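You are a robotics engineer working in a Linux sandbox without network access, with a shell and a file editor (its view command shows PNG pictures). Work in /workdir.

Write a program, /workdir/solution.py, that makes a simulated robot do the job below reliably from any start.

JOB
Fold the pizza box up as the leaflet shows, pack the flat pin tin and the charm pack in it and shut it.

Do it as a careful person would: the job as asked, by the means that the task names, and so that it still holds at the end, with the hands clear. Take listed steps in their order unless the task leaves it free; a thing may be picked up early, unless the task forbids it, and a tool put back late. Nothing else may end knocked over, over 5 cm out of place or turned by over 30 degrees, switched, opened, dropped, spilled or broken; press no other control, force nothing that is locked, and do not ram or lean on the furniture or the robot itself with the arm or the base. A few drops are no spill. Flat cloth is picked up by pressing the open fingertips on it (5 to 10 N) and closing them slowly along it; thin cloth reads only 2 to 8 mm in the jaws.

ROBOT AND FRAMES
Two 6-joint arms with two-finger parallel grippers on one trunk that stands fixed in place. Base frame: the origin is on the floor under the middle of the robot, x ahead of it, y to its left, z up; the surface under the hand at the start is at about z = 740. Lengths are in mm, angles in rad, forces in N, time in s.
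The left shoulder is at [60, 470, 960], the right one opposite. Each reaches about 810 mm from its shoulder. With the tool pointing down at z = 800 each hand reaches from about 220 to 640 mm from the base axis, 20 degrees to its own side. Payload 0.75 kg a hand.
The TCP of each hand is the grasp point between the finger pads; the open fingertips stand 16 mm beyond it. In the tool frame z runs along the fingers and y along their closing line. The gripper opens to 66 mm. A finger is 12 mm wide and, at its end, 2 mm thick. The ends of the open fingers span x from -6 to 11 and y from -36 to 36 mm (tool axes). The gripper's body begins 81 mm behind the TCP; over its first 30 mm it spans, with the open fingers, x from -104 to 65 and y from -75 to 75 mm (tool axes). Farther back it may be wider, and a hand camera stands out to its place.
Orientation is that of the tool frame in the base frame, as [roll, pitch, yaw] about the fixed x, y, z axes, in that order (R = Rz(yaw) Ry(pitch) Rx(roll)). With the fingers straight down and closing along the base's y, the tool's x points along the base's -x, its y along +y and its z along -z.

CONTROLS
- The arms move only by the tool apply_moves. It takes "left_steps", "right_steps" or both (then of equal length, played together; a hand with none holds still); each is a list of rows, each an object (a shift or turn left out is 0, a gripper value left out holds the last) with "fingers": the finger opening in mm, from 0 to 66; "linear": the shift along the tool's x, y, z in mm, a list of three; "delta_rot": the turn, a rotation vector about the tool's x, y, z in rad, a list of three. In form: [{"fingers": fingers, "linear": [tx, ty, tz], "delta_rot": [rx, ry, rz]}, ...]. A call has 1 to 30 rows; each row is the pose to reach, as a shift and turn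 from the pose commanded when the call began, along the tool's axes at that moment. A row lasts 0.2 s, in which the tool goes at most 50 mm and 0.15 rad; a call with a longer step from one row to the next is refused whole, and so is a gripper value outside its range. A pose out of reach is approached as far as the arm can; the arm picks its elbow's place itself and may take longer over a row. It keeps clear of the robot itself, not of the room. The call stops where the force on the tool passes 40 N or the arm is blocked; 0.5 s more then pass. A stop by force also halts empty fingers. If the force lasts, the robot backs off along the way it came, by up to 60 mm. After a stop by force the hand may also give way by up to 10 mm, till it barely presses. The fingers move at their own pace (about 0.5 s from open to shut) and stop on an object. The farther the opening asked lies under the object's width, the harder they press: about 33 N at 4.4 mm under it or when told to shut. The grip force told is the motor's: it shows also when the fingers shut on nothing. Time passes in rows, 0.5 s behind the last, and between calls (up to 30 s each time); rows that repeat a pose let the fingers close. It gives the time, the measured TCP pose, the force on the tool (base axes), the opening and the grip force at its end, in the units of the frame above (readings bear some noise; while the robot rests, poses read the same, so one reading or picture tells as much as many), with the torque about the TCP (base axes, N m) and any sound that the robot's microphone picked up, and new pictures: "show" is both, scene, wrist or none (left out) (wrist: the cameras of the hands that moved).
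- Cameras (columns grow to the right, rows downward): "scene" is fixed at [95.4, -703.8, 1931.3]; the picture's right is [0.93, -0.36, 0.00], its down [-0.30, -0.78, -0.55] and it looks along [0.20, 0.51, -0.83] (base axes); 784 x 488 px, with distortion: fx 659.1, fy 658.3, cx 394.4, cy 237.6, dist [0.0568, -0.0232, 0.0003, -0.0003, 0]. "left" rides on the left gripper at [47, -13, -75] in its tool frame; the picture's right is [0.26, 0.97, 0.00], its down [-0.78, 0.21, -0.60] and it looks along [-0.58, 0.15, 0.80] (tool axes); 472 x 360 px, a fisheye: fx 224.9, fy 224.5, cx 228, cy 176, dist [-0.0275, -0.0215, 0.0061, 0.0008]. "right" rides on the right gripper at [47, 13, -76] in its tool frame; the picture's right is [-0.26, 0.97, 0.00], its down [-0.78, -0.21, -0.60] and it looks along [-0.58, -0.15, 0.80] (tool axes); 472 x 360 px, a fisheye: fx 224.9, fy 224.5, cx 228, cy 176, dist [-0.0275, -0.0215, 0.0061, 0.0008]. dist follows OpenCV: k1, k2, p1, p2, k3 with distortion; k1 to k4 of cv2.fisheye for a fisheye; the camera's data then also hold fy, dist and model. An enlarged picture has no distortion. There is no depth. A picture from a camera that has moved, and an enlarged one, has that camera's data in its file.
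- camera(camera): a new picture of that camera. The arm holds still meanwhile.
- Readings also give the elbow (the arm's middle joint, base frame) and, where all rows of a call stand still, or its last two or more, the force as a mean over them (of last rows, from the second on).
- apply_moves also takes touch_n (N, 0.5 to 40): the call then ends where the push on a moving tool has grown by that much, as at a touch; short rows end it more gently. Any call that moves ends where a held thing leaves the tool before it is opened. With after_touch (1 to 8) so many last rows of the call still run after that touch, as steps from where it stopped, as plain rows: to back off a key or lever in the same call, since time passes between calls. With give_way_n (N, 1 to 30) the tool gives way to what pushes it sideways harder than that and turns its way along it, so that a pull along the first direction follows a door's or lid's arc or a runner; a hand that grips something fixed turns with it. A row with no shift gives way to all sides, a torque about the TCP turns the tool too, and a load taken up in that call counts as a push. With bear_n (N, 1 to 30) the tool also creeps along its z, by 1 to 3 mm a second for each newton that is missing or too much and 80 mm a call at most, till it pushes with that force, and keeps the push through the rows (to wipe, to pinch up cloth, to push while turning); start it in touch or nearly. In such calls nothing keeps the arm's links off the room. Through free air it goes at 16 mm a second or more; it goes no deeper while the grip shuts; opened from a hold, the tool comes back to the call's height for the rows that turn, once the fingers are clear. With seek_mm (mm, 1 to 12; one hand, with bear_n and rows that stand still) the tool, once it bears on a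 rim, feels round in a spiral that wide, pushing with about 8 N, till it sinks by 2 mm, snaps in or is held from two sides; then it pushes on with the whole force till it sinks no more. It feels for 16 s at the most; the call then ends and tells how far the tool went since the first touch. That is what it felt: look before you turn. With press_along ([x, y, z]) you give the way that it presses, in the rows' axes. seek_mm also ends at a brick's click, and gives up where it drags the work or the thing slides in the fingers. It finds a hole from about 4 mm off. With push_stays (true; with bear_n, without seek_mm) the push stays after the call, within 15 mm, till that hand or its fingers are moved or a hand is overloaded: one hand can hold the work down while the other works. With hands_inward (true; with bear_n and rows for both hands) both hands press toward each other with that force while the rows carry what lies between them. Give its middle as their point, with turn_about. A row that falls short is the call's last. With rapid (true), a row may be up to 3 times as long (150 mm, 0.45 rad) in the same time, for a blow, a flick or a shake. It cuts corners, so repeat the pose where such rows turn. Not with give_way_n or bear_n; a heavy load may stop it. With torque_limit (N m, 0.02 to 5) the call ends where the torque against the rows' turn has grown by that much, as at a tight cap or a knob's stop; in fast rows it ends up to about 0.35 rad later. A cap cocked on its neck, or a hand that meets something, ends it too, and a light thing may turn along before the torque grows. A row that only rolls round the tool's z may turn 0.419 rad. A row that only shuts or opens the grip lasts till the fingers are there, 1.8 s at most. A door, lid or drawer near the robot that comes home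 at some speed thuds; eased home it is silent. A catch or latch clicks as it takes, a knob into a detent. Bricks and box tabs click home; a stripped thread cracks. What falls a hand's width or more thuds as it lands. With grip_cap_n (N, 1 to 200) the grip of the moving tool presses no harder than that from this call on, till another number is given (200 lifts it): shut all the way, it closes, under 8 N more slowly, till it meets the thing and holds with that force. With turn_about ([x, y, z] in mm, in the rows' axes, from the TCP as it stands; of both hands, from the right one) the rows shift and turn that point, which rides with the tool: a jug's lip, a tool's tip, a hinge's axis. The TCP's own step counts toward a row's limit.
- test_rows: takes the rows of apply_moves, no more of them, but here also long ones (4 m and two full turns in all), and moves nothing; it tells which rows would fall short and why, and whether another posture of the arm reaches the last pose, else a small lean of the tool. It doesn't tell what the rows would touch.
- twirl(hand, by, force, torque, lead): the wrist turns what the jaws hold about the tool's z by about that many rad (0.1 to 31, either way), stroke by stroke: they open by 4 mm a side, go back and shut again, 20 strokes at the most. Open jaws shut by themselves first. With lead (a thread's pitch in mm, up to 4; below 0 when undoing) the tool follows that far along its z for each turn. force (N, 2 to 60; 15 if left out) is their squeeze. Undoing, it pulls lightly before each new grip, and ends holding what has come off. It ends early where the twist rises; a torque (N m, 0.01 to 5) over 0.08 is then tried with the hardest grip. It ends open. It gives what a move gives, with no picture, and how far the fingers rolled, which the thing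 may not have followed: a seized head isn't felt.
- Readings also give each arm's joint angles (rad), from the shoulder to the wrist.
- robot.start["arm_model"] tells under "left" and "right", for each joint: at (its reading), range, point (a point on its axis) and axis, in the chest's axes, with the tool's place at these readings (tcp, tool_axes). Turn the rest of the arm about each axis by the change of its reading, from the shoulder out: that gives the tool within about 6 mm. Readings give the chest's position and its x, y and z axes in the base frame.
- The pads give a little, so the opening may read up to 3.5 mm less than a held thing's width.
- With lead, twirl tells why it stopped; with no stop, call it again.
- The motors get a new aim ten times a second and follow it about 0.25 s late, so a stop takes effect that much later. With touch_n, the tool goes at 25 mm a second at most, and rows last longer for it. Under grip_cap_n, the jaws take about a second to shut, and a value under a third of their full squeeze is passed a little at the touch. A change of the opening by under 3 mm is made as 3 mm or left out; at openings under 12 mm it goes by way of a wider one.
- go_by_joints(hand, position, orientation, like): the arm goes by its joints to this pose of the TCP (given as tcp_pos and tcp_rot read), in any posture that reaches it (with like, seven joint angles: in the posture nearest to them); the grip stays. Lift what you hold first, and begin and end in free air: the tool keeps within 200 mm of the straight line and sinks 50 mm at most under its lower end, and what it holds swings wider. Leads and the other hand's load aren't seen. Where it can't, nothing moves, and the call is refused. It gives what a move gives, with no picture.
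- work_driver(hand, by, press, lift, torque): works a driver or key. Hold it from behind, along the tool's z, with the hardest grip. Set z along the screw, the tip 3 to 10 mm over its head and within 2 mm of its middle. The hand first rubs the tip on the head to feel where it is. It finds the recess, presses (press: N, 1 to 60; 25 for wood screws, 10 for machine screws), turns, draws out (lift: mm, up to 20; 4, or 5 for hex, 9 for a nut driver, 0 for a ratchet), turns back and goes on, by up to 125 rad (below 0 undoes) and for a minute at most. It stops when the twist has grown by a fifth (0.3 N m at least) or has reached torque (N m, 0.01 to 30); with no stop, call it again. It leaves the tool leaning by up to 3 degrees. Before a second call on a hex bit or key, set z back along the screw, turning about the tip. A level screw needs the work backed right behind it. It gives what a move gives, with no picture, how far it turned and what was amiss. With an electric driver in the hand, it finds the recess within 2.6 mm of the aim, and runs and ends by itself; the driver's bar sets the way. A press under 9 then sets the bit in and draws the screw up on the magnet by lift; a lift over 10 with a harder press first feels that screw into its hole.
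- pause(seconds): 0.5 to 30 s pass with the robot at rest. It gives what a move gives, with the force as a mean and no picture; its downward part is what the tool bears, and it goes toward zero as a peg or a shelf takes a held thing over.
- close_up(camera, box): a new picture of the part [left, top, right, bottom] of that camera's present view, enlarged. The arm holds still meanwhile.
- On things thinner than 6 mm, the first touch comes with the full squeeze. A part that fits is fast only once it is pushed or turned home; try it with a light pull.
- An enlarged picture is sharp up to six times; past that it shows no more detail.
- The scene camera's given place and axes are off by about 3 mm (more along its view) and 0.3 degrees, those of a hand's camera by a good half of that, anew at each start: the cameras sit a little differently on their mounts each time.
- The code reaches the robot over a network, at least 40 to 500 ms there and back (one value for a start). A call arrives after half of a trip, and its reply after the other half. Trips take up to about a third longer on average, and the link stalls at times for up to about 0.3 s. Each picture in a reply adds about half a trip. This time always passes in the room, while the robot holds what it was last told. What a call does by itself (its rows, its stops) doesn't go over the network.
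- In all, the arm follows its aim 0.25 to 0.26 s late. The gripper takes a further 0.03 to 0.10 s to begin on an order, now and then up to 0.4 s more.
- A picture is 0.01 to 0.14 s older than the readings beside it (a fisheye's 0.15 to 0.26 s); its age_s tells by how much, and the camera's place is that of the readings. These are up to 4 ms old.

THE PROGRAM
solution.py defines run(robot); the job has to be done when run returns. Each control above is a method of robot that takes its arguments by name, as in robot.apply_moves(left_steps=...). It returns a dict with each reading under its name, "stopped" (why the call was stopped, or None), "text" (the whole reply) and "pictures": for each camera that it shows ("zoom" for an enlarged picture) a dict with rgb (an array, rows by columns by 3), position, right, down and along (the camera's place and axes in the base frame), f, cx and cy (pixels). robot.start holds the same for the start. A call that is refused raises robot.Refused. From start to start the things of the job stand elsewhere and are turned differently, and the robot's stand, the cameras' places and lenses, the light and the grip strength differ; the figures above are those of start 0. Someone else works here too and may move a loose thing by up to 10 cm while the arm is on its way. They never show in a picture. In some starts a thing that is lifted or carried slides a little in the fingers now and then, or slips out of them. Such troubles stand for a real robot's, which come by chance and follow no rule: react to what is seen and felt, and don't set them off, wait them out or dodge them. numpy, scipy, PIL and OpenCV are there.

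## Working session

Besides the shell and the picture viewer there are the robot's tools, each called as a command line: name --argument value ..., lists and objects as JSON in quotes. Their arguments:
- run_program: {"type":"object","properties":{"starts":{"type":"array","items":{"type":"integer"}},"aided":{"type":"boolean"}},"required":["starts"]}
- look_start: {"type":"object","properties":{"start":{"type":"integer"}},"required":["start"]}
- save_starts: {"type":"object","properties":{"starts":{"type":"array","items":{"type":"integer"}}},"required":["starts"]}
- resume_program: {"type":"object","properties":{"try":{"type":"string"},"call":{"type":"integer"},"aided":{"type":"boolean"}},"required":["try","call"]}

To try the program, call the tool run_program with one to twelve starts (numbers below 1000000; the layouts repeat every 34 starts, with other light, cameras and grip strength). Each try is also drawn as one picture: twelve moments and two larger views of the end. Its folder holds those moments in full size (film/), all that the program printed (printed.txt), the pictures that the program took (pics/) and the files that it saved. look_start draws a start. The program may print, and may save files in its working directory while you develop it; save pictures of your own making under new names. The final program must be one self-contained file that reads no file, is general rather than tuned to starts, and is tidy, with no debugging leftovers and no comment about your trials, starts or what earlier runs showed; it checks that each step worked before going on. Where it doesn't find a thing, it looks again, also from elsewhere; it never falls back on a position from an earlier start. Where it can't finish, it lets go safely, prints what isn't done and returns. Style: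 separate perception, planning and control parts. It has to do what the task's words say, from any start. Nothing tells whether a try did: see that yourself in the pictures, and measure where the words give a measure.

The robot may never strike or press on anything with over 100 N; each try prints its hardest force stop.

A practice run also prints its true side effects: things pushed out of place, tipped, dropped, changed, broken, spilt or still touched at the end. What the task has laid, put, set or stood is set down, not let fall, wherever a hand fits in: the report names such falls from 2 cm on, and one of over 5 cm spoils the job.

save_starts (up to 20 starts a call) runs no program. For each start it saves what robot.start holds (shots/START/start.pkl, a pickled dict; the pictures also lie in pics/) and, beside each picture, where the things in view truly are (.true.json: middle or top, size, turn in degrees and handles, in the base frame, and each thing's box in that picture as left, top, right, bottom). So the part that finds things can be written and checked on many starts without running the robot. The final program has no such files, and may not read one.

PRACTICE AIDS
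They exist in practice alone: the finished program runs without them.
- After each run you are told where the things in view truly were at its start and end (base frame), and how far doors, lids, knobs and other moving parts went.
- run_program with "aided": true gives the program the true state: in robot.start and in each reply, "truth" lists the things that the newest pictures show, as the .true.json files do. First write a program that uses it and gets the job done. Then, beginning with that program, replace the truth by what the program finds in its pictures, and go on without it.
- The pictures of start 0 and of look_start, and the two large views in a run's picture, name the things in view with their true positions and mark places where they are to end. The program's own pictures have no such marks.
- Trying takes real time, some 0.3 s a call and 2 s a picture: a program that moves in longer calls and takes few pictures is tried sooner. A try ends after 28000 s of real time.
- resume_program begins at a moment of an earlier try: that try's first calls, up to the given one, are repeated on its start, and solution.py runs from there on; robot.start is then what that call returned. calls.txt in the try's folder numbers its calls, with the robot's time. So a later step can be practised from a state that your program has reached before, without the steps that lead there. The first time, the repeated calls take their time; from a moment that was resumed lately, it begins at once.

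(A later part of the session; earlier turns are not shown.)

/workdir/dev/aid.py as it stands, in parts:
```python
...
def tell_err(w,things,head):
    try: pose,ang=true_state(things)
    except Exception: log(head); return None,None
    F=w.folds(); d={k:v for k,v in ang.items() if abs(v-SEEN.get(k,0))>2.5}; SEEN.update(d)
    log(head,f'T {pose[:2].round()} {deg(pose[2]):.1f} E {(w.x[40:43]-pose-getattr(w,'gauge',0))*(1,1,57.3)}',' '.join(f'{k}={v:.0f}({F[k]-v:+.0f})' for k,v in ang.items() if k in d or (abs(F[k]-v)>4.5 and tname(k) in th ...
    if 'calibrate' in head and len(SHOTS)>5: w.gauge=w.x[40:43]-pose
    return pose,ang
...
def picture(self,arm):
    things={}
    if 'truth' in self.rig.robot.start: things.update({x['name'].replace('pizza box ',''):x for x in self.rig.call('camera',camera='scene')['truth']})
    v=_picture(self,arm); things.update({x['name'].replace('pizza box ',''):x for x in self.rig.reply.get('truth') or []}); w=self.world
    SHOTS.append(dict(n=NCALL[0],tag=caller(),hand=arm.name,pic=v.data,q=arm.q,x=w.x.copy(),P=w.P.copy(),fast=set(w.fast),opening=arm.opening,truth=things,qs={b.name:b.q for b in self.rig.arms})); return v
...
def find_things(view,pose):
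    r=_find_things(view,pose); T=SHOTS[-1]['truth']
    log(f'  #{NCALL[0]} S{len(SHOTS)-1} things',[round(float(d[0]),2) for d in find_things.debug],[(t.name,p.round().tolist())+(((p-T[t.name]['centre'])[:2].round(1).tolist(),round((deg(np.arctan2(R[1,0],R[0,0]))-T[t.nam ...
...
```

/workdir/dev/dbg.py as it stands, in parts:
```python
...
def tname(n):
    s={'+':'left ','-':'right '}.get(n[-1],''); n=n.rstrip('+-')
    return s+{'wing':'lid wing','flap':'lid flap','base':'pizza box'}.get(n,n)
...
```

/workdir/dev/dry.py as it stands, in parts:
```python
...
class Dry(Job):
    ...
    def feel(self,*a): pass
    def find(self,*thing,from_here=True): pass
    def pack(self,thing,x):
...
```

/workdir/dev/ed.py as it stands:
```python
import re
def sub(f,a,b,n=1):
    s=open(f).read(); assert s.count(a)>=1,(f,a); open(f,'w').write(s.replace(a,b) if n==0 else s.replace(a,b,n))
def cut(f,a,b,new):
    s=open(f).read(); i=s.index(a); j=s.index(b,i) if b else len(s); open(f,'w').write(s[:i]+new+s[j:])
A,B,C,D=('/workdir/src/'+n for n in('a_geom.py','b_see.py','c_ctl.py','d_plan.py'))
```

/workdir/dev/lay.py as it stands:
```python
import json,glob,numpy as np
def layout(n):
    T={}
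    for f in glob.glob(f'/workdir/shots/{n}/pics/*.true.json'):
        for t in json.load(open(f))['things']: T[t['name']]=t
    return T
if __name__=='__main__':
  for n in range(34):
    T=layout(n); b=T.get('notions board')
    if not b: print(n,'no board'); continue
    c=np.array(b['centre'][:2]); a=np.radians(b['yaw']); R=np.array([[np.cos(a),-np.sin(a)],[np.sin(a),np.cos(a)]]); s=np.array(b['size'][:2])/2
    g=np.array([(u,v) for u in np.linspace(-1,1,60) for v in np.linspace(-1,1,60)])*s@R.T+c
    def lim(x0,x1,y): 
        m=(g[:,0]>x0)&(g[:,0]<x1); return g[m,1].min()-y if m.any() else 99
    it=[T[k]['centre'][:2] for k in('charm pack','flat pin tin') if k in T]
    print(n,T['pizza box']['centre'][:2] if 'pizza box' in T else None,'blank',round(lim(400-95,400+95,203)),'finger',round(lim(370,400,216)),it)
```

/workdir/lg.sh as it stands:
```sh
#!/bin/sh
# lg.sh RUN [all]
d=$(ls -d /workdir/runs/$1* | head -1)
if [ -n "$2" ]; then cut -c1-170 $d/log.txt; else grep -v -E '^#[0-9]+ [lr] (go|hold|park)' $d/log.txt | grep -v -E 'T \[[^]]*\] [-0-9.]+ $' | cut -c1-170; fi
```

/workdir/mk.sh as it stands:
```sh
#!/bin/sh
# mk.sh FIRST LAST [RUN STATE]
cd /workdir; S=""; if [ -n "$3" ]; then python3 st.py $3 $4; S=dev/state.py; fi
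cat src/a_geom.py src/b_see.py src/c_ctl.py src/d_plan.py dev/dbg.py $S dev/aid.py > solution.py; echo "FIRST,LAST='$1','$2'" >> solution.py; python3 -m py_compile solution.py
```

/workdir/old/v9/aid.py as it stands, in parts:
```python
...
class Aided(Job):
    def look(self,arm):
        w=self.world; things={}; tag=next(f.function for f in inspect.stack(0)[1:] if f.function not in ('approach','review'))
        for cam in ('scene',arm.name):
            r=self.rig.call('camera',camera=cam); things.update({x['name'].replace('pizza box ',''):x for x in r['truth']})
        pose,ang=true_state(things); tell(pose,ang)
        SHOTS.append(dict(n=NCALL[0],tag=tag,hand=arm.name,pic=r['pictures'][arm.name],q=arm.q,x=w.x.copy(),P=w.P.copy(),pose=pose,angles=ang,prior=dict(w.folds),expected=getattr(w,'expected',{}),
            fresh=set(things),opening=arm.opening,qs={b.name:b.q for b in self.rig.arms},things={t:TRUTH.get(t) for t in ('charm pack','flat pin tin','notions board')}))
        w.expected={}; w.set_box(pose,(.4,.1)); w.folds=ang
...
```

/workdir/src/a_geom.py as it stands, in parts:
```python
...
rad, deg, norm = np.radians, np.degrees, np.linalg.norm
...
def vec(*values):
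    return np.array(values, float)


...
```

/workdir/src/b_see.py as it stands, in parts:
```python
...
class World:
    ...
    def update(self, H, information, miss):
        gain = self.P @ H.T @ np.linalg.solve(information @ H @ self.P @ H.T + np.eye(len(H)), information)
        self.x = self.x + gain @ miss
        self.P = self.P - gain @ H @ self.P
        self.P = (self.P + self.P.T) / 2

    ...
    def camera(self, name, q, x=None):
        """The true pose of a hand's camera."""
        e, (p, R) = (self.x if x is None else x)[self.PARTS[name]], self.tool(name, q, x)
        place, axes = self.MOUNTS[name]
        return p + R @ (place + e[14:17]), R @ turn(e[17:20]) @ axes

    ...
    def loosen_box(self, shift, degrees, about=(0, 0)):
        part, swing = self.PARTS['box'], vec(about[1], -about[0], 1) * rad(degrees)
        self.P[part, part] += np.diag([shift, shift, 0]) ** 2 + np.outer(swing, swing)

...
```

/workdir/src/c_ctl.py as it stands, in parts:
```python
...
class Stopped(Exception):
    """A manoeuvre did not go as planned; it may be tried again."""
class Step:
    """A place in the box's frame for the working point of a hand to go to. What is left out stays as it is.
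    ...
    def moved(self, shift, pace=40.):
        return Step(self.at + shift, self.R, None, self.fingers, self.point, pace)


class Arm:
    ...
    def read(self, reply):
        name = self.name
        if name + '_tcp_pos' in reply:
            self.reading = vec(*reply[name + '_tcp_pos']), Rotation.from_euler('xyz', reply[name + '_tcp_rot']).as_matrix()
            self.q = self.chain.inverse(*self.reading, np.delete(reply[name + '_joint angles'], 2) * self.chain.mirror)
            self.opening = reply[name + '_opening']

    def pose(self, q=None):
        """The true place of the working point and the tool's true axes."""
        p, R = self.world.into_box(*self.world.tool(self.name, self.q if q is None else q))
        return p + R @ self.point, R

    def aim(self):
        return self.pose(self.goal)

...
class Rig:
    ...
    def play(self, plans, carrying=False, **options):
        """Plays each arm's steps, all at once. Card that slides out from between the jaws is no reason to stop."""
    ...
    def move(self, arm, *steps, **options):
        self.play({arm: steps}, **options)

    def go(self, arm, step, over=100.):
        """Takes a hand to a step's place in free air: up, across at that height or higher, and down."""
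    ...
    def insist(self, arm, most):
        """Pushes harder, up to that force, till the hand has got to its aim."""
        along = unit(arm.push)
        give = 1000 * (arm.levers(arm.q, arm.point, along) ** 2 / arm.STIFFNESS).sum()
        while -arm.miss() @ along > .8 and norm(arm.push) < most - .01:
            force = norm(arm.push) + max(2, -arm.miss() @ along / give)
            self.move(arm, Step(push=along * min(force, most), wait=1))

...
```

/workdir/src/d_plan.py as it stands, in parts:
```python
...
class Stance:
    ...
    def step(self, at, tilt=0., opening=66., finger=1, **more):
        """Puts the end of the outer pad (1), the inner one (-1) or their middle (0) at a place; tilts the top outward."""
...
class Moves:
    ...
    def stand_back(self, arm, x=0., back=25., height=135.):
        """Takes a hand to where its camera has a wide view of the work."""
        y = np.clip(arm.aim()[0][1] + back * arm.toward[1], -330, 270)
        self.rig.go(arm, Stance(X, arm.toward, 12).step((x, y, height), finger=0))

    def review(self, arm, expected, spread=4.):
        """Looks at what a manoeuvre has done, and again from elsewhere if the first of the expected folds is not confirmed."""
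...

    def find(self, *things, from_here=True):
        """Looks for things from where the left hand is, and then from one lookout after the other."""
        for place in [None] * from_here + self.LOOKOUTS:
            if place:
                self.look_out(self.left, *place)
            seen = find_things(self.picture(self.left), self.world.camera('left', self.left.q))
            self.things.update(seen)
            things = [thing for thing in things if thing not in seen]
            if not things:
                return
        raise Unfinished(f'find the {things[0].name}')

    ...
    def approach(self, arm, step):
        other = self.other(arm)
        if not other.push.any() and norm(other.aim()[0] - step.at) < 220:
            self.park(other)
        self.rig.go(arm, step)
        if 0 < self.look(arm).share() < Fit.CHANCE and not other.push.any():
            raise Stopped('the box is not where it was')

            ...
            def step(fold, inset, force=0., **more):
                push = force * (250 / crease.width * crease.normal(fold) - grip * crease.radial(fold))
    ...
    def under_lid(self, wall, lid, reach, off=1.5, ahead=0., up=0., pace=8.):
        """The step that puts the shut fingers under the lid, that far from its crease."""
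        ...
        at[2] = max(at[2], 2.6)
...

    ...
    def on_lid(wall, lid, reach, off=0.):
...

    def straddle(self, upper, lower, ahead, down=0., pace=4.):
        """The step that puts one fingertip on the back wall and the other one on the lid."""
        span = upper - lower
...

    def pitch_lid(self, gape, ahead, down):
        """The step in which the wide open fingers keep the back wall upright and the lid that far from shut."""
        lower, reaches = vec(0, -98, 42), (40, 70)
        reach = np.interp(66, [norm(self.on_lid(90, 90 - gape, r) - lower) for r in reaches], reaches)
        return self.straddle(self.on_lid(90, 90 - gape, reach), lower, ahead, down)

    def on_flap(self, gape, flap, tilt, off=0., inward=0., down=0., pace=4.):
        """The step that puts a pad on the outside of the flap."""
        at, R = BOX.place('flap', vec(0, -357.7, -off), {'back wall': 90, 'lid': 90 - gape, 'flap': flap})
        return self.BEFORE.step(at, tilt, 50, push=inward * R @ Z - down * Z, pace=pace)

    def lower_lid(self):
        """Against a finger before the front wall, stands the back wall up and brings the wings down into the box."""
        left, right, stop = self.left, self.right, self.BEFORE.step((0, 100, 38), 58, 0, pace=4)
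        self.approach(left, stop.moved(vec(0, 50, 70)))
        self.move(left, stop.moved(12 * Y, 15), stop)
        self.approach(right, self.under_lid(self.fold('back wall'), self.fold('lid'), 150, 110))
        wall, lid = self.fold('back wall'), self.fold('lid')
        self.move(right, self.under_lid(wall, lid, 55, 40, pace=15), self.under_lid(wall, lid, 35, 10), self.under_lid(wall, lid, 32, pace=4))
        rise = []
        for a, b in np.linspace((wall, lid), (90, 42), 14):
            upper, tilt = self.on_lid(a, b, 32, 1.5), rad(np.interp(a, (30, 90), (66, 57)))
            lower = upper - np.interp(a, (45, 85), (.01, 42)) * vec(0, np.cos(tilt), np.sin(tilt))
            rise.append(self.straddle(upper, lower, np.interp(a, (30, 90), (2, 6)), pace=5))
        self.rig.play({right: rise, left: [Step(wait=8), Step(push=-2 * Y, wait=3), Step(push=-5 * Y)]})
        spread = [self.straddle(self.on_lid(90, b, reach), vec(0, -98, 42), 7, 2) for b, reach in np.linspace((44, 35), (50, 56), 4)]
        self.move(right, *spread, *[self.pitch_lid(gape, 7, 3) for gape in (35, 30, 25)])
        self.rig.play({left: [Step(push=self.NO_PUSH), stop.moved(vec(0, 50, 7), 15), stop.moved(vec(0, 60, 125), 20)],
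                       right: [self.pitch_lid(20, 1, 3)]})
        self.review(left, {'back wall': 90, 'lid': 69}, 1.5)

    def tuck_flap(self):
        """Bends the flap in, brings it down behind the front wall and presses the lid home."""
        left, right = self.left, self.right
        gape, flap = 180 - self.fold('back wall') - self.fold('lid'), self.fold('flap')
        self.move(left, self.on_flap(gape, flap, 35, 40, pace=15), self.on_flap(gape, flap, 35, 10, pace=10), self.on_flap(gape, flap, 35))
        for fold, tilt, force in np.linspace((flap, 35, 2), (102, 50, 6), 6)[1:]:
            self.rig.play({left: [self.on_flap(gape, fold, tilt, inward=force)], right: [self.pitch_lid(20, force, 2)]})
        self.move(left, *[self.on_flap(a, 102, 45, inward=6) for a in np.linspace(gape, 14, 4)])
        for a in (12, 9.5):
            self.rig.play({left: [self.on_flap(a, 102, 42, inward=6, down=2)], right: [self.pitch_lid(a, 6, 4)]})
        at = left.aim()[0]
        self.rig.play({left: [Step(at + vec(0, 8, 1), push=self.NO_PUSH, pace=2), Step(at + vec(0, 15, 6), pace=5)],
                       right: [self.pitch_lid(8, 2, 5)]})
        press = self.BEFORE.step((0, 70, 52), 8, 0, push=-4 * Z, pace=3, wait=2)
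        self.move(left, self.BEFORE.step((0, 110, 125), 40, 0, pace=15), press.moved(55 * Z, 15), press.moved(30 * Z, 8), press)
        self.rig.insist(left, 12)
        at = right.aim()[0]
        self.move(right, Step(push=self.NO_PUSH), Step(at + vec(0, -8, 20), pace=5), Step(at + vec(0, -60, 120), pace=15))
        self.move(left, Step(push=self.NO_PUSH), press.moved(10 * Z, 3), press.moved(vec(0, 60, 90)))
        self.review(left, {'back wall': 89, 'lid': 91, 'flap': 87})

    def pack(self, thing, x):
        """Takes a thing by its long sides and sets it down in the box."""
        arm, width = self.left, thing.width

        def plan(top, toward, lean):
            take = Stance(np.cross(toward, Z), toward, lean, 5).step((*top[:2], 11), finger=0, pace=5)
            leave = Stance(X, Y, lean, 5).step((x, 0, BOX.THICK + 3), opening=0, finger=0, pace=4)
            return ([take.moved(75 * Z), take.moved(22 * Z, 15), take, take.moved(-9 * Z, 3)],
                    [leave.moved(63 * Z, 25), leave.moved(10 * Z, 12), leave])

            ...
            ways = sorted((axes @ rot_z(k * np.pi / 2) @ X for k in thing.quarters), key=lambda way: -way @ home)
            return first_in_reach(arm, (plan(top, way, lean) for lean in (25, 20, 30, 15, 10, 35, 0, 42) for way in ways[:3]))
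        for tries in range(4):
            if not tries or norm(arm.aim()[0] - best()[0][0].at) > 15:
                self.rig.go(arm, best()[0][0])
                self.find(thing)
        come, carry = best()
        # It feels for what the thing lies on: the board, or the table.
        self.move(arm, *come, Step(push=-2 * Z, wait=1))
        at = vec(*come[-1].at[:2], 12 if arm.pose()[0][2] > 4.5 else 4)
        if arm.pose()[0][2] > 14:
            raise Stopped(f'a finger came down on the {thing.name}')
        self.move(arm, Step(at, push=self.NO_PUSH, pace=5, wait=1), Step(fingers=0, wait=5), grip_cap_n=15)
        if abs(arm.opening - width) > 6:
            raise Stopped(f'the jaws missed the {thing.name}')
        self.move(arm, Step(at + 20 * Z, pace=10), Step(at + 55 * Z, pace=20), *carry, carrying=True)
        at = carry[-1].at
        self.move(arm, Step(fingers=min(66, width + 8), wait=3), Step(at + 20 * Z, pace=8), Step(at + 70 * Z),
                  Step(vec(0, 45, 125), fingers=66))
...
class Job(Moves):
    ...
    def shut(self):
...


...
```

```bash
cd /workdir && python3 - <<'EOF'
exec(open('dev/ed.py').read())
cut(D,"    def pitch_lid(self","    def on_flap(",'''    def pitch_lid(self, gape, ahead, down, span=66.):
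        """The step in which the open fingers, with the lower one where it is on the back wall, keep the lid that far from shut."""
        lower, reaches = vec(0, -98, np.clip(self.right.pose()[0][2], 26, 46)), (25, 45, 70)
        reach = np.interp(span, [norm(self.on_lid(90, 90 - gape, r) - lower) for r in reaches], reaches)
        return self.straddle(self.on_lid(90, 90 - gape, reach), lower, ahead, down)

    def felt_gape(self):
        """How far the lid is from shut, by the upper finger that lies on it."""
        lower, R = self.right.pose()
        span = lower - 2 * self.right.point[1] * R[:, 1] - self.on_lid(90, 70, 0)
        return deg(np.arctan2(span[2], span[1]))

''')
cut(D,"        self.approach(right, self.under_lid(self.fold('back wall')","    def pack(self",'''        wall, lid = self.fold('back wall'), self.fold('lid')
        self.rig.go(right, self.under_lid(wall, lid, 110, 110))
        self.move(right, self.under_lid(wall, lid, 55, 40, pace=15), self.under_lid(wall, lid, 35, 10), self.under_lid(wall, lid, 32, pace=4))
        rise = []
        for a, b in np.linspace((wall, lid), (90, 42), 14):
            upper, tilt = self.on_lid(a, b, 32, 1.5), rad(np.interp(a, (75, 90), (66, 63)))
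            lower = upper - np.interp(a, (40, 65), (.01, 50)) * vec(0, np.cos(tilt), np.sin(tilt))
            rise.append(self.straddle(upper, lower, np.interp(a, (30, 90), (2, 6)), pace=5))
        self.rig.play({right: rise, left: [Step(wait=8), Step(push=-2 * Y, wait=3), Step(push=-5 * Y)]})
        self.move(right, *[self.pitch_lid(gape, 7, 2, span) for gape, span in np.linspace((46, 53), (38, 66), 4)])
        self.move(right, *[self.pitch_lid(gape, 7, 3) for gape in (34, 30, 25)])
        self.rig.play({left: [Step(push=self.NO_PUSH), stop.moved(vec(0, 50, 7), 15), stop.moved(vec(0, 60, 125), 20)],
                       right: [self.pitch_lid(20, 1, 3)]})
        if abs(self.felt_gape() - 20) > 8:
            raise Stopped('the lid did not come down')
        self.world.loosen_box(2, 1)
        self.look(left, expected={'back wall': 90, 'lid': 90 - self.felt_gape()}, spread=2.)

    def tuck_flap(self):
        """Bends the flap in, brings it down behind the front wall and presses the lid home."""
        left, right, bent = self.left, self.right, 108
        gape, flap = 180 - self.fold('back wall') - self.fold('lid'), self.fold('flap')
        self.move(left, self.on_flap(gape, flap, 35, 40, pace=15), self.on_flap(gape, flap, 35, 10, pace=10), self.on_flap(gape, flap, 35))
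        for fold, tilt, force in np.linspace((flap, 35, 2), (bent, 50, 6), 6)[1:]:
            self.rig.play({left: [self.on_flap(gape, fold, tilt, inward=force)], right: [self.pitch_lid(20, force, 2)]})
        self.move(left, *[self.on_flap(a, bent, 45, inward=6) for a in np.linspace(gape, 14, 4)])
        for a, fold in ((12, bent - 2), (9.5, bent - 5)):
            self.rig.play({left: [self.on_flap(a, fold, 42, inward=6, down=2)], right: [self.pitch_lid(a, 6, 4)]})
        at = left.aim()[0]
        self.rig.play({left: [Step(at + vec(0, 8, 1), push=self.NO_PUSH, pace=2), Step(at + vec(0, 15, 6), pace=5)],
                       right: [self.pitch_lid(8, 2, 5)]})
        press = self.BEFORE.step((0, 70, 52), 8, 0, push=-4 * Z, pace=3, wait=2)
        self.move(left, self.BEFORE.step((0, 110, 125), 40, 0, pace=15), press.moved(55 * Z, 15), press.moved(30 * Z, 8), press)
        self.rig.insist(left, 12)
        at = right.aim()[0]
        self.move(right, Step(push=self.NO_PUSH), Step(at + vec(0, -8, 20), pace=5), Step(at + vec(0, -80, 120), pace=15))
        self.move(left, Step(push=self.NO_PUSH), press.moved(10 * Z, 3), press.moved(vec(0, 40, 90)))
        self.stand_back(left, back=0, height=150)
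        self.review(left, {'back wall': 50, 'lid': 54} if self.spot() else {'back wall': 89, 'lid': 91, 'flap': 87})

''')
sub(D,'''    def find(self, *things''','''    def spot(self):
        """Notes and gives the things that the left hand's camera sees."""
        seen = find_things(self.picture(self.left), self.world.camera('left', self.left.q))
        self.things.update(seen)
        return seen

    def find(self, *things''')
sub(D,'''            seen = find_things(self.picture(self.left), self.world.camera('left', self.left.q))
            self.things.update(seen)
            things =''','''            seen = self.spot()
            things =''')
sub(D,"take.moved(-9 * Z, 3)]","take.moved(-7 * Z, 3)]")
sub(D,"self.move(arm, *come, Step(push=-2 * Z, wait=1))","self.move(arm, *come, Step(wait=1))")
sub(D,"12 if arm.pose()[0][2] > 4.5 else 4)","12 if arm.pose()[0][2] > 6.5 else 5)")
sub(D,"arm.pose()[0][2] > 14:","arm.pose()[0][2] > 16:")
sub('dev/aid.py',"(abs(F[k]-v)>4.5 and tname(k) in things)","(abs(F[k]-v)>4.5 and tname(k) in things and k not in w.fast)")
EOF
./mk.sh shut finish 092 pack_things
```

```text
092_start2 call 328
```

resume_program --try "092_start2" --call 328 --aided true

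```text
start 2: the program ran to its end; ended at 798 s after 37 calls; force stops 0; side effects: none; picture: runs/093_start2/film.png
truly, at the start (base frame, mm): pizza box middle [390.0, -90.0, 741.0], turned -180.0 degrees; flat pin tin middle [387.0, 286.0, 756.0], turned 161.0 degrees; pizza box inside top [390.0, -92.0, 743.0], turned -180.0 degrees; charm pack middle [363.0, 196.0, 756.0], turned 170.0 degrees; pizza box right side middle [274.0, -90.0, 741.0], turned to 0.0 degrees (shut 90.0, open 0.0); pizza box back wall middle [390.0, -212.0, 741.0], turned to -0.0 degrees (shut 90.0, open 0.0); pizza box right back ear middle [274.0, -211.0, 741.0], turned to 0.0 degrees (shut 90.0, open 0.0); notions board middle [375.0, 241.0, 744.0], turned 165.0 degrees; pizza box front wall middle [390.0, 31.0, 741.0], turned to -0.0 degrees (shut 90.0, open 0.0); pizza box inner wall middle [390.0, 86.0, 741.0], turned to 0.0 degrees (shut 90.0, open 0.0); pizza box right front ear middle [274.0, 32.0, 741.0], turned to -0.0 degrees (shut 90.0, open 0.0); pizza box left side middle [506.0, -90.0, 741.0], turned to 0.0 degrees (shut 90.0, open 0.0); pizza box wall top middle [390.0, 59.0, 741.0], turned to -0.0 degrees (shut 90.0, open 0.0); pizza box left back ear middle [506.0, -211.0, 741.0], turned to 0.0 degrees (shut 90.0, open 0.0); pizza box left front ear middle [506.0, 32.0, 741.0], turned to -0.0 degrees (shut 90.0, open 0.0); pizza box lid middle [390.0, -328.0, 741.0], turned to 0.0 degrees (shut 90.0, open 0.0)
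truly, at the end (base frame, mm): notions board middle [375.0, 241.0, 744.0], turned 165.0 degrees; pizza box wall top middle [404.0, 52.0, 790.0], turned to 93.8 degrees (shut 90.0, open 0.0); pizza box back wall middle [400.0, -139.0, 766.0], turned to 87.5 degrees (shut 90.0, open 0.0); pizza box front wall middle [404.0, 56.0, 766.0], turned to 89.4 degrees (shut 90.0, open 0.0); pizza box inner wall middle [404.0, 48.0, 766.0], turned to 85.4 degrees (shut 90.0, open 0.0); pizza box lid flap middle [404.0, 44.0, 765.0], turned to 85.7 degrees (shut 90.0, open 0.0); pizza box lid middle [402.0, -48.0, 788.0], turned to 94.1 degrees (shut 90.0, open 0.0); pizza box right lid wing middle [316.0, -44.0, 769.0], turned to 92.1 degrees (shut 90.0, open 0.0); pizza box right side middle [311.0, -40.0, 766.0], turned to 90.2 degrees (shut 90.0, open 0.0); pizza box left side middle [493.0, -43.0, 766.0], turned to 90.4 degrees (shut 90.0, open 0.0)
truly, parts that move: pizza box right side turns from 90 (shut) to 0 (open) degrees: 0 at the start, 0 to 91.1 on the way, 90.2 at the end; pizza box back wall turns from 90 (shut) to 0 (open) degrees: -0 at the start, -0 to 90.5 on the way, 87.5 at the end; pizza box right back ear turns from 90 (shut) to 0 (open) degrees: 0 at the start, 0 to 90 on the way, 89.5 at the end; pizza box front wall turns from 90 (shut) to 0 (open) degrees: -0 at the start, -0 to 90.5 on the way, 89.4 at the end; pizza box inner wall turns from 90 (shut) to 0 (open) degrees: 0 at the start, 0 to 85.4 on the way, 85.4 at the end; pizza box right front ear turns from 90 (shut) to 0 (open) degrees: -0 at the start, -0 to -0 on the way, -0 at the end; pizza box left side turns from 90 (shut) to 0 (open) degrees: 0 at the start, 0 to 90.7 on the way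, 90.4 at the end; pizza box wall top turns from 90 (shut) to 0 (open) degrees: -0 at the start, -0 to 94.3 on the way, 93.8 at the end
```

```bash
cd /workdir && ./lg.sh 093
```

```text
===== shut
  #331 S0 lower_lid l n330 q0.83 T [403. -44.] -0.4 E [ 0.8  0.3 -0.1] side-=90(+0) side+=90(-0) front ear-=90(+0) front ear+=90(+0) back ear-=85(-0) back ear+=86(-0) fro
#332 l lower_lid [  0. 100.  38.] err [1.3 0.1 0. ] F [-6.  6.  6.] o 0.0
#334 r lower_lid [  -0. -171.   34.] err [ 0.8 -0.4 -0.8] F [-8. -2.  6.] o 0.0
#335 r lower_lid [  -0. -100.   32.] err [2.2 1.5 3.2] F [-3. -8. -5.] o 50.2
#335 l lower_lid [  0. 100.  38.] err [ 2.1 -2.6 -0.5] F [-4.  7.  4.] o 0.0
#336 r lower_lid [ -0. -98.  35.] err [ 0.   0.3 -1. ] F [-1. -7. -7.] o 66.1
#337 r lower_lid [ -0. -98.  35.] err [-0.1  0.8  0.3] F [ 0. -7. -5.] o 66.1
#338 l lower_lid [  0. 160. 163.] err [ 0.9 -1.1  1. ] F [-1.  0. -7.] o 0.0
#338 r lower_lid [ -0. -98.  35.] err [0.2 0.6 0.5] F [ 1.  0. -5.] o 66.1
  #340 S1 lower_lid l n199 q0.64 T [401. -43.] -0.8 E [ 0.8 -0.3 -0.1] back ear-=90(-5) back ear+=90(-4) back wall=90(-1) lid=69(-0)
#341 l tuck_flap [  0.  99. 102.] err [ 1.3 -0.6  1. ] F [-8.  9.  3.] o 50.2
#342 l tuck_flap [ 0. 96. 98.] err [ 0.5 -0.6 -1.6] F [ 1. -1.  5.] o 50.2
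#342 r tuck_flap [ -0. -98.  35.] err [-0.7  1.4 -0.6] F [10.  6. -7.] o 66.1
#343 l tuck_flap [ 0. 92. 94.] err [ 0.6 -0.  -0.9] F [ 2. -0.  4.] o 50.2
#343 r tuck_flap [ -0. -98.  35.] err [-0.4  1.5 -0.3] F [ 8.  4. -2.] o 66.1
#344 l tuck_flap [ 0. 87. 91.] err [ 0.5 -0.4 -1. ] F [ 2. -0.  6.] o 50.2
#344 r tuck_flap [ -0. -98.  34.] err [-0.   0.2  0.2] F [ 2.  2. -2.] o 66.1
#345 l tuck_flap [ 0. 82. 89.] err [ 0.8 -0.4 -0.4] F [1. 2. 6.] o 50.2
#345 r tuck_flap [ -0. -98.  35.] err [-0.1 -0.2 -0.2] F [ 2. -2. -4.] o 66.1
#346 l tuck_flap [ 0. 77. 88.] err [ 0.4 -0.8  0.4] F [1. 1. 4.] o 50.5
#346 r tuck_flap [ -0. -98.  35.] err [0.5 0.2 0.2] F [ 6. -0. -1.] o 66.1
#347 l tuck_flap [ 0. 80. 66.] err [-0.5 -2.9  1.6] F [ 0. -0.  5.] o 50.5
#348 l tuck_flap [ 0. 82. 60.] err [ 3.5 -1.   2.5] F [-6. 13.  6.] o 52.4
#348 r tuck_flap [ -0. -98.  35.] err [2.4 0.7 5.4] F [ -8. -15.  12.] o 65.7
#349 l tuck_flap [ 0. 83. 52.] err [ 1.4 -0.8 -0.9] F [3. 1. 4.] o 49.0
#349 r tuck_flap [ -0. -98.  40.] err [1.3 2.3 3. ] F [ -9. -12.   7.] o 65.7
#350 l tuck_flap [ 0. 98. 58.] err [-0.8 -0.8  1.5] F [ 9. -9. -6.] o 50.9
#350 r tuck_flap [ -0. -98.  43.] err [ 0.4  0.6 -0.4] F [-9. -9.  5.] o 66.1
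#351 l tuck_flap [ 0. 70. 52.] err [-1.3 -0.2 -2.5] F [ 2. -2.  5.] o 0.0
#352 r tuck_flap [  -0. -178.  163.] err [0.  0.2 1.1] F [10.  8. -3.] o 66.1
#353 l tuck_flap [  0. 110. 142.] err [-1.2 -0.   1.1] F [ 10. -12.  -2.] o 0.0
  #356 S2 things [0.35, 0.27] []
  #358 S3 tuck_flap l n265 q0.88 h1.00 T [402. -41.] -1.1 E [0.1 1.4 0.3] back wall=88(+2) lid=94(-2) flap=86(+2)
== state shut at call 358 clock 773.5
===== finish
#359 l let_go [  0. 106. 150.] err [ 0.6 -0.2  4.6] F [-1. -1. -6.] o 66.1
#361 r let_go [  -1. -182.  163.] err [ 0.2 -0.8  1.2] F [11.  8. -2.] o 66.1
  #365 S4 finish l n266 q0.80 T [402. -41.] -1.0 E [0.2 1.  0.1] 
{'side-': 91, 'side+': 90, 'front ear-': 90, 'front ear+': 90, 'back ear-': 85, 'back ear+': 86, 'front wall': 89, 'wall top': 90, 'inner wall': 90, 'back wall': 90, 'lid
== state finish at call 365 clock 796.7
```

View /workdir/runs/093_start2/film.png

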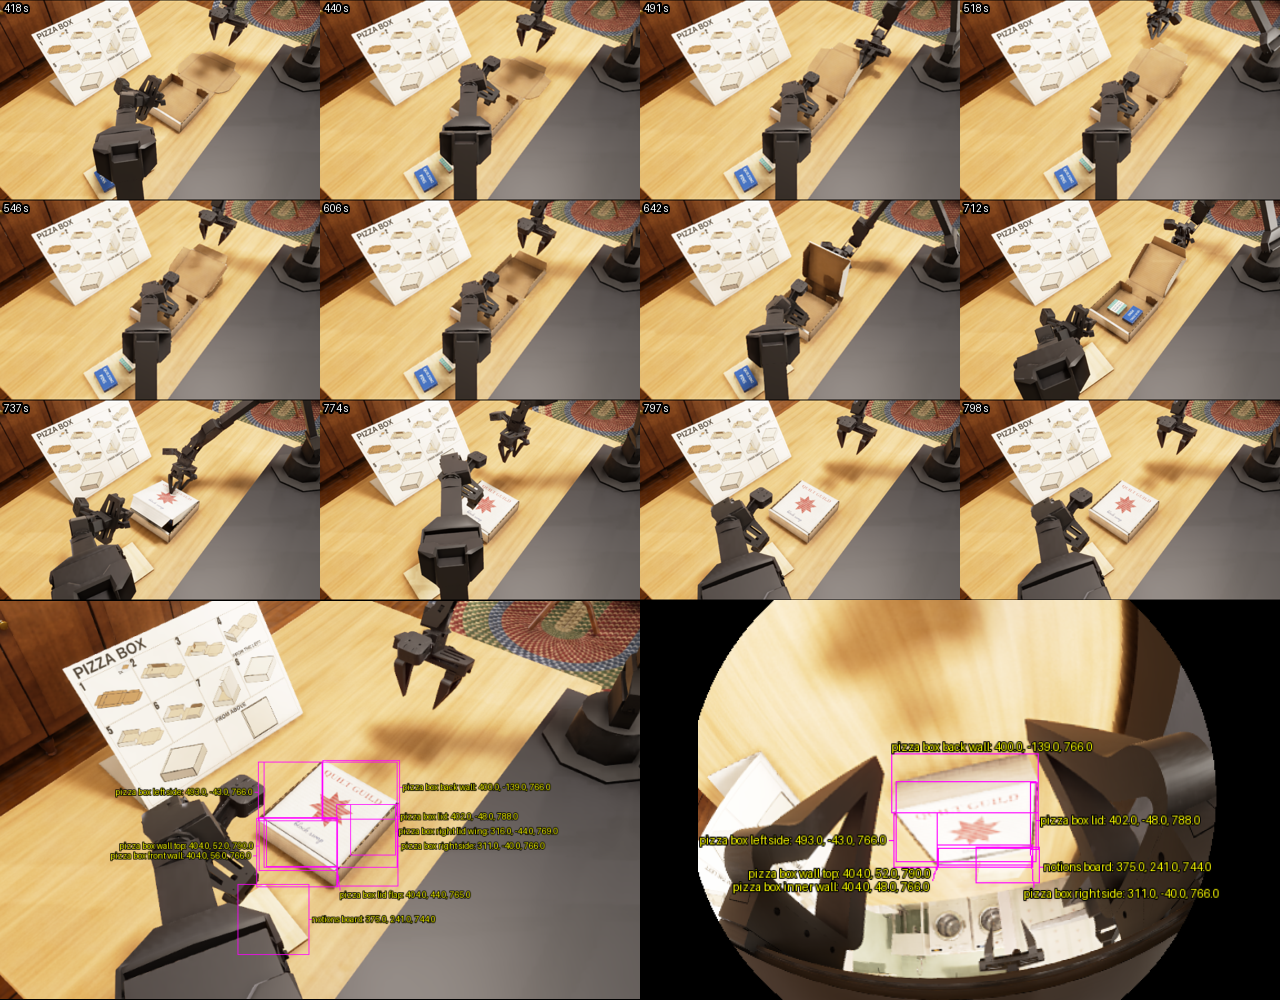

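```bash
cd /workdir && python3 - <<'EOF'
exec(open('dev/ed.py').read())
sub(D,'''        self.move(left, *[self.on_flap(a, bent, 45, inward=6) for a in np.linspace(gape, 14, 4)])
        for a, fold in ((12, bent - 2), (9.5, bent - 5)):
            self.rig.play({left: [self.on_flap(a, fold, 42, inward=6, down=2)], right: [self.pitch_lid(a, 6, 4)]})
''','''        for a, fold, tilt in np.linspace((gape, bent, 48), (9.5, bent - 4, 42), 5)[1:]:
            self.rig.play({left: [self.on_flap(a, fold, tilt, inward=6, down=1)], right: [self.pitch_lid(a, 6, 4)]})
''')
sub(D,"press = self.BEFORE.step((0, 70, 52), 8, 0, push=-4 * Z","press = self.BEFORE.step((0, 70, 53), 8, 0, push=-3 * Z")
EOF
./mk.sh calibrate finish; sed -i 's/    def find(self,\*thing,from_here=True): pass/    def find(self,*thing,from_here=True): pass\n    def spot(self): return {}/' dev/dry.py; python3 dev/dry.py
```

```text
{'rows': 2383.0, ('sweep', 'right'): 0.73, ('stand_back', 'left'): 0.72, ('sweep', 'left'): 0.73}
```

run_program --starts '[6,10,11,13]' --aided true

```text
start 6: the program ran to its end; ended at 696 s after 358 calls; force stops 0; side effects: none; picture: runs/094_start6/film.png
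truly, at the start (base frame, mm): pizza box middle [390.0, -90.0, 741.0], turned -180.0 degrees; flat pin tin middle [320.0, 224.0, 756.0], turned -109.0 degrees; pizza box inside top [390.0, -92.0, 743.0], turned -180.0 degrees; charm pack middle [410.0, 200.0, 756.0], turned -100.0 degrees; pizza box right side middle [274.0, -90.0, 741.0], turned to 0.0 degrees (shut 90.0, open 0.0); pizza box back wall middle [390.0, -212.0, 741.0], turned to -0.0 degrees (shut 90.0, open 0.0); pizza box right back ear middle [274.0, -211.0, 741.0], turned to 0.0 degrees (shut 90.0, open 0.0); pizza box front wall middle [390.0, 31.0, 741.0], turned to -0.0 degrees (shut 90.0, open 0.0); notions board middle [365.0, 212.0, 744.0], turned -105.0 degrees; pizza box right front ear middle [274.0, 32.0, 741.0], turned to -0.0 degrees (shut 90.0, open 0.0); pizza box left side middle [506.0, -90.0, 741.0], turned to 0.0 degrees (shut 90.0, open 0.0); pizza box wall top middle [390.0, 59.0, 741.0], turned to -0.0 degrees (shut 90.0, open 0.0); pizza box inner wall middle [390.0, 86.0, 741.0], turned to 0.0 degrees (shut 90.0, open 0.0); pizza box left back ear middle [506.0, -211.0, 741.0], turned to 0.0 degrees (shut 90.0, open 0.0); pizza box left front ear middle [506.0, 32.0, 741.0], turned to -0.0 degrees (shut 90.0, open 0.0); pizza box lid middle [390.0, -328.0, 741.0], turned to 0.0 degrees (shut 90.0, open 0.0)
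truly, at the end (base frame, mm): notions board middle [365.0, 212.0, 744.0], turned -105.0 degrees; pizza box wall top middle [408.0, 53.0, 790.0], turned to 92.3 degrees (shut 90.0, open 0.0); pizza box front wall middle [408.0, 56.0, 766.0], turned to 89.4 degrees (shut 90.0, open 0.0); pizza box back wall middle [408.0, -138.0, 766.0], turned to 87.5 degrees (shut 90.0, open 0.0); pizza box inner wall middle [408.0, 49.0, 766.0], turned to 86.8 degrees (shut 90.0, open 0.0); pizza box lid flap middle [408.0, 45.0, 768.0], turned to 86.4 degrees (shut 90.0, open 0.0); pizza box lid middle [408.0, -48.0, 789.0], turned to 93.3 degrees (shut 90.0, open 0.0); pizza box right lid wing middle [322.0, -45.0, 770.0], turned to 91.5 degrees (shut 90.0, open 0.0); pizza box right side middle [317.0, -41.0, 766.0], turned to 89.6 degrees (shut 90.0, open 0.0); pizza box left side middle [500.0, -40.0, 766.0], turned to 90.3 degrees (shut 90.0, open 0.0); pizza box leaflet middle [703.0, -148.0, 873.0], turned -93.0 degrees
truly, parts that move: pizza box right side turns from 90 (shut) to 0 (open) degrees: 0 at the start, -0.4 to 147.1 on the way, 89.6 at the end; pizza box back wall turns from 90 (shut) to 0 (open) degrees: -0 at the start, -0.3 to 90.5 on the way, 87.5 at the end; pizza box right back ear turns from 90 (shut) to 0 (open) degrees: 0 at the start, -23.6 to 160.6 on the way, 89.4 at the end; pizza box front wall turns from 90 (shut) to 0 (open) degrees: -0 at the start, -0 to 90.6 on the way, 89.4 at the end; pizza box right front ear turns from 90 (shut) to 0 (open) degrees: -0 at the start, -23.4 to 163.6 on the way, 89.6 at the end; pizza box left side turns from 90 (shut) to 0 (open) degrees: 0 at the start, 0 to 145.1 on the way, 90.3 at the end; pizza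 box wall top turns from 90 (shut) to 0 (open) degrees: -0 at the start, -0 to 98.7 on the way, 92.3 at the end; pizza box inner wall turns from 90 (shut) to 0 (open) degrees: 0 at the start, 0 to 108.9 on the way, 86.8 at the end

start 10: the program ran to its end; ended at 787 s after 382 calls; force stops 2, the hardest at 42 N; side effects: swap goods was pushed out of place; picture: runs/094_start10/film.png
truly, at the start (base frame, mm): pizza box middle [390.0, -90.0, 741.0], turned 180.0 degrees; flat pin tin middle [307.0, 198.0, 756.0], turned -19.0 degrees; pizza box inside top [390.0, -92.0, 743.0], turned 180.0 degrees; charm pack middle [332.0, 289.0, 756.0], turned -10.0 degrees; pizza box left side middle [506.0, -90.0, 741.0], turned to 0.0 degrees (shut 90.0, open 0.0); pizza box back wall middle [390.0, -212.0, 741.0], turned to -0.0 degrees (shut 90.0, open 0.0); pizza box right side middle [274.0, -90.0, 741.0], turned to 0.0 degrees (shut 90.0, open 0.0); pizza box front wall middle [390.0, 31.0, 741.0], turned to -0.0 degrees (shut 90.0, open 0.0); pizza box left back ear middle [506.0, -211.0, 741.0], turned to 0.0 degrees (shut 90.0, open 0.0); pizza box inner wall middle [390.0, 86.0, 741.0], turned to 0.0 degrees (shut 90.0, open 0.0); notions board middle [320.0, 243.0, 744.0], turned -15.0 degrees; pizza box right back ear middle [274.0, -211.0, 741.0], turned to 0.0 degrees (shut 90.0, open 0.0); pizza box wall top middle [390.0, 59.0, 741.0], turned to -0.0 degrees (shut 90.0, open 0.0); pizza box left front ear middle [506.0, 32.0, 741.0], turned to -0.0 degrees (shut 90.0, open 0.0); pizza box right front ear middle [274.0, 32.0, 741.0], turned to -0.0 degrees (shut 90.0, open 0.0); pizza box lid middle [390.0, -328.0, 741.0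], turned to 0.0 degrees (shut 90.0, open 0.0)
truly, at the end (base frame, mm): pizza box middle [459.0, 239.0, 741.0], turned -176.0 degrees; flat pin tin middle [421.0, 230.0, 751.0], turned -87.0 degrees; charm pack middle [490.0, 235.0, 751.0], turned -85.0 degrees; pizza box lid flap middle [482.0, -74.0, 847.0], turned to 60.8 degrees (shut 90.0, open 0.0); pizza box lid middle [476.0, 11.0, 790.0], turned to 11.2 degrees (shut 90.0, open 0.0); pizza box right lid wing middle [389.0, 10.0, 809.0], turned to 91.3 degrees (shut 90.0, open 0.0); pizza box left lid wing middle [561.0, 22.0, 809.0], turned to 94.3 degrees (shut 90.0, open 0.0); pizza box back wall middle [468.0, 118.0, 747.0], turned to 12.8 degrees (shut 90.0, open 0.0); pizza box right back ear middle [402.0, 138.0, 766.0], turned to 83.6 degrees (shut 90.0, open 0.0); pizza box left back ear middle [530.0, 148.0, 766.0], turned to 85.5 degrees (shut 90.0, open 0.0); pizza box right side middle [367.0, 232.0, 766.0], turned to 89.6 degrees (shut 90.0, open 0.0); pizza box leaflet middle [751.0, -39.0, 873.0], turned -85.0 degrees; pizza box left side middle [550.0, 246.0, 766.0], turned to 90.3 degrees (shut 90.0, open 0.0); pizza box wall top middle [452.0, 332.0, 790.0], turned to 93.9 degrees (shut 90.0, open 0.0); pizza box inner wall middle [452.0, 328.0, 766.0], turned to 85.3 degrees (shut 90.0, open 0.0)
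truly, parts that move: pizza box left side turns from 90 (shut) to 0 (open) degrees: 0 at the start, 0 to 145.5 on the way, 90.3 at the end; pizza box back wall turns from 90 (shut) to 0 (open) degrees: -0 at the start, -0.1 to 62.4 on the way, 12.8 at the end; pizza box right side turns from 90 (shut) to 0 (open) degrees: 0 at the start, 0 to 146.2 on the way, 89.6 at the end; pizza box front wall turns from 90 (shut) to 0 (open) degrees: -0 at the start, -0 to 90.5 on the way, 89.4 at the end; pizza box left back ear turns from 90 (shut) to 0 (open) degrees: 0 at the start, -19.7 to 163.4 on the way, 85.5 at the end; pizza box inner wall turns from 90 (shut) to 0 (open) degrees: 0 at the start, 0 to 109.4 on the way, 85.3 at the end; pizza box right back ear turns from 90 (shut) to 0 (open) degrees: 0 at the start, -21.7 to 159.2 on the way, 83.6 at the end; pizza box wall top turns from 90 (shut) to 0 (open) degrees: -0 at the start, -0 to 98.3 on the way, 93.9 at the end
Trying again to shut the lid: stopped in row 9 (right hand): the force on the tool passed its limit at 40 N (t
Trying again to shut the lid: stopped in row 11 (right hand): the force on the tool passed its limit at 42 N (
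Trying again to shut the lid: the box is not where it was
Trying again to shut the lid: the box is not where it was
w
    assert BAD[0]<6,'lost'
           ^^^^^^^^
AssertionError: lost

start 11: the program ran to its end; ended at 833 s after 334 calls; force stops 0; side effects: none; picture: runs/094_start11/film.png
truly, at the start (base frame, mm): pizza box middle [390.0, -90.0, 741.0], turned -180.0 degrees; flat pin tin middle [467.0, 228.0, 756.0], turned 9.0 degrees; pizza box inside top [390.0, -92.0, 743.0], turned -180.0 degrees; charm pack middle [446.0, 319.0, 756.0], turned 18.0 degrees; notions board middle [457.0, 274.0, 744.0], turned 13.0 degrees; pizza box inner wall middle [390.0, 86.0, 741.0], turned to 0.0 degrees (shut 90.0, open 0.0); pizza box wall top middle [390.0, 59.0, 741.0], turned to -0.0 degrees (shut 90.0, open 0.0); pizza box front wall middle [390.0, 31.0, 741.0], turned to -0.0 degrees (shut 90.0, open 0.0); pizza box right front ear middle [274.0, 32.0, 741.0], turned to -0.0 degrees (shut 90.0, open 0.0); pizza box right side middle [274.0, -90.0, 741.0], turned to 0.0 degrees (shut 90.0, open 0.0); pizza box left front ear middle [506.0, 32.0, 741.0], turned to -0.0 degrees (shut 90.0, open 0.0); pizza box right back ear middle [274.0, -211.0, 741.0], turned to 0.0 degrees (shut 90.0, open 0.0); pizza box back wall middle [390.0, -212.0, 741.0], turned to -0.0 degrees (shut 90.0, open 0.0); pizza box left side middle [506.0, -90.0, 741.0], turned to 0.0 degrees (shut 90.0, open 0.0); pizza box left back ear middle [506.0, -211.0, 741.0], turned to 0.0 degrees (shut 90.0, open 0.0); pizza box right lid wing middle [284.0, -331.0, 741.0], turned to 0.0 degrees (shut 90.0, open 0.0)
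truly, at the end (base frame, mm): notions board middle [459.0, 273.0, 744.0], turned 13.0 degrees; pizza box wall top middle [403.0, 53.0, 791.0], turned to 79.8 degrees (shut 90.0, open 0.0); pizza box front wall middle [402.0, 56.0, 766.0], turned to 89.5 degrees (shut 90.0, open 0.0); pizza box back wall middle [411.0, -138.0, 766.0], turned to 87.5 degrees (shut 90.0, open 0.0); pizza box inner wall middle [403.0, 49.0, 768.0], turned to 99.2 degrees (shut 90.0, open 0.0); pizza box lid middle [407.0, -48.0, 788.0], turned to 93.7 degrees (shut 90.0, open 0.0); pizza box right lid wing middle [320.0, -49.0, 769.0], turned to 90.0 degrees (shut 90.0, open 0.0); pizza box right side middle [315.0, -45.0, 766.0], turned to 89.4 degrees (shut 90.0, open 0.0); pizza box left side middle [498.0, -37.0, 766.0], turned to 89.4 degrees (shut 90.0, open 0.0); pizza box leaflet middle [741.0, -73.0, 873.0], turned -102.0 degrees
truly, parts that move: pizza box inner wall turns from 90 (shut) to 0 (open) degrees: 0 at the start, 0 to 109.2 on the way, 99.2 at the end; pizza box wall top turns from 90 (shut) to 0 (open) degrees: -0 at the start, -0 to 97 on the way, 79.8 at the end; pizza box front wall turns from 90 (shut) to 0 (open) degrees: -0 at the start, -0 to 90.5 on the way, 89.5 at the end; pizza box right front ear turns from 90 (shut) to 0 (open) degrees: -0 at the start, -24.7 to 163.7 on the way, 89.6 at the end; pizza box right side turns from 90 (shut) to 0 (open) degrees: 0 at the start, 0 to 147.6 on the way, 89.4 at the end; pizza box left front ear turns from 90 (shut) to 0 (open) degrees: -0 at the start, -21 to 160.5 on the way, 89.6 at the end; pizza box right back ear turns from 90 (shut) to 0 (open) degrees: 0 at the start, -25 to 158.4 on the way, 89.7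 at the end; pizza box back wall turns from 90 (shut) to 0 (open) degrees: -0 at the start, -0 to 90.5 on the way, 87.5 at the end

start 13: the program ran to its end; ended at 704 s after 334 calls; force stops 0; side effects: none; picture: runs/094_start13/film.png
truly, at the start (base frame, mm): pizza box middle [390.0, -90.0, 741.0], turned -180.0 degrees; flat pin tin middle [478.0, 235.0, 756.0], turned 79.0 degrees; pizza box inside top [390.0, -92.0, 743.0], turned -180.0 degrees; charm pack middle [385.0, 247.0, 756.0], turned 88.0 degrees; notions board middle [432.0, 241.0, 744.0], turned 83.0 degrees; pizza box inner wall middle [390.0, 86.0, 741.0], turned to 0.0 degrees (shut 90.0, open 0.0); pizza box right side middle [274.0, -90.0, 741.0], turned to 0.0 degrees (shut 90.0, open 0.0); pizza box wall top middle [390.0, 59.0, 741.0], turned to -0.0 degrees (shut 90.0, open 0.0); pizza box back wall middle [390.0, -212.0, 741.0], turned to -0.0 degrees (shut 90.0, open 0.0); pizza box right back ear middle [274.0, -211.0, 741.0], turned to 0.0 degrees (shut 90.0, open 0.0); pizza box front wall middle [390.0, 31.0, 741.0], turned to -0.0 degrees (shut 90.0, open 0.0); pizza box right front ear middle [274.0, 32.0, 741.0], turned to -0.0 degrees (shut 90.0, open 0.0); pizza box left side middle [506.0, -90.0, 741.0], turned to 0.0 degrees (shut 90.0, open 0.0); pizza box left front ear middle [506.0, 32.0, 741.0], turned to -0.0 degrees (shut 90.0, open 0.0); pizza box left back ear middle [506.0, -211.0, 741.0], turned to 0.0 degrees (shut 90.0, open 0.0); pizza box lid middle [390.0, -328.0, 741.0], turned to 0.0 degrees (shut 90.0, open 0.0)
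truly, at the end (base frame, mm): notions board middle [432.0, 241.0, 744.0], turned 83.0 degrees; pizza box wall top middle [399.0, 55.0, 791.0], turned to 80.2 degrees (shut 90.0, open 0.0); pizza box back wall middle [404.0, -136.0, 766.0], turned to 87.5 degrees (shut 90.0, open 0.0); pizza box front wall middle [399.0, 59.0, 766.0], turned to 89.5 degrees (shut 90.0, open 0.0); pizza box inner wall middle [399.0, 52.0, 768.0], turned to 98.9 degrees (shut 90.0, open 0.0); pizza box right back ear middle [340.0, -133.0, 766.0], turned to 89.4 degrees (shut 90.0, open 0.0); pizza box lid middle [401.0, -45.0, 789.0], turned to 93.2 degrees (shut 90.0, open 0.0); pizza box right lid wing middle [314.0, -45.0, 770.0], turned to 88.5 degrees (shut 90.0, open 0.0); pizza box right side middle [310.0, -41.0, 766.0], turned to 89.4 degrees (shut 90.0, open 0.0); pizza box left side middle [493.0, -36.0, 766.0], turned to 89.3 degrees (shut 90.0, open 0.0); pizza box leaflet middle [758.0, -53.0, 873.0], turned -89.0 degrees
truly, parts that move: pizza box inner wall turns from 90 (shut) to 0 (open) degrees: 0 at the start, 0 to 108.2 on the way, 98.9 at the end; pizza box right side turns from 90 (shut) to 0 (open) degrees: 0 at the start, 0 to 146.9 on the way, 89.4 at the end; pizza box wall top turns from 90 (shut) to 0 (open) degrees: -0 at the start, -0 to 98 on the way, 80.2 at the end; pizza box back wall turns from 90 (shut) to 0 (open) degrees: -0 at the start, -0 to 90.5 on the way, 87.5 at the end; pizza box right back ear turns from 90 (shut) to 0 (open) degrees: 0 at the start, -22.9 to 160.4 on the way, 89.4 at the end; pizza box front wall turns from 90 (shut) to 0 (open) degrees: -0 at the start, -0 to 90.5 on the way, 89.5 at the end; pizza box right front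 ear turns from 90 (shut) to 0 (open) degrees: -0 at the start, -22.7 to 159.3 on the way, 89.6 at the end; pizza box left side turns from 90 (shut) to 0 (open) degrees: 0 at the start, 0 to 145.3 on the way, 89.3 at the end
```

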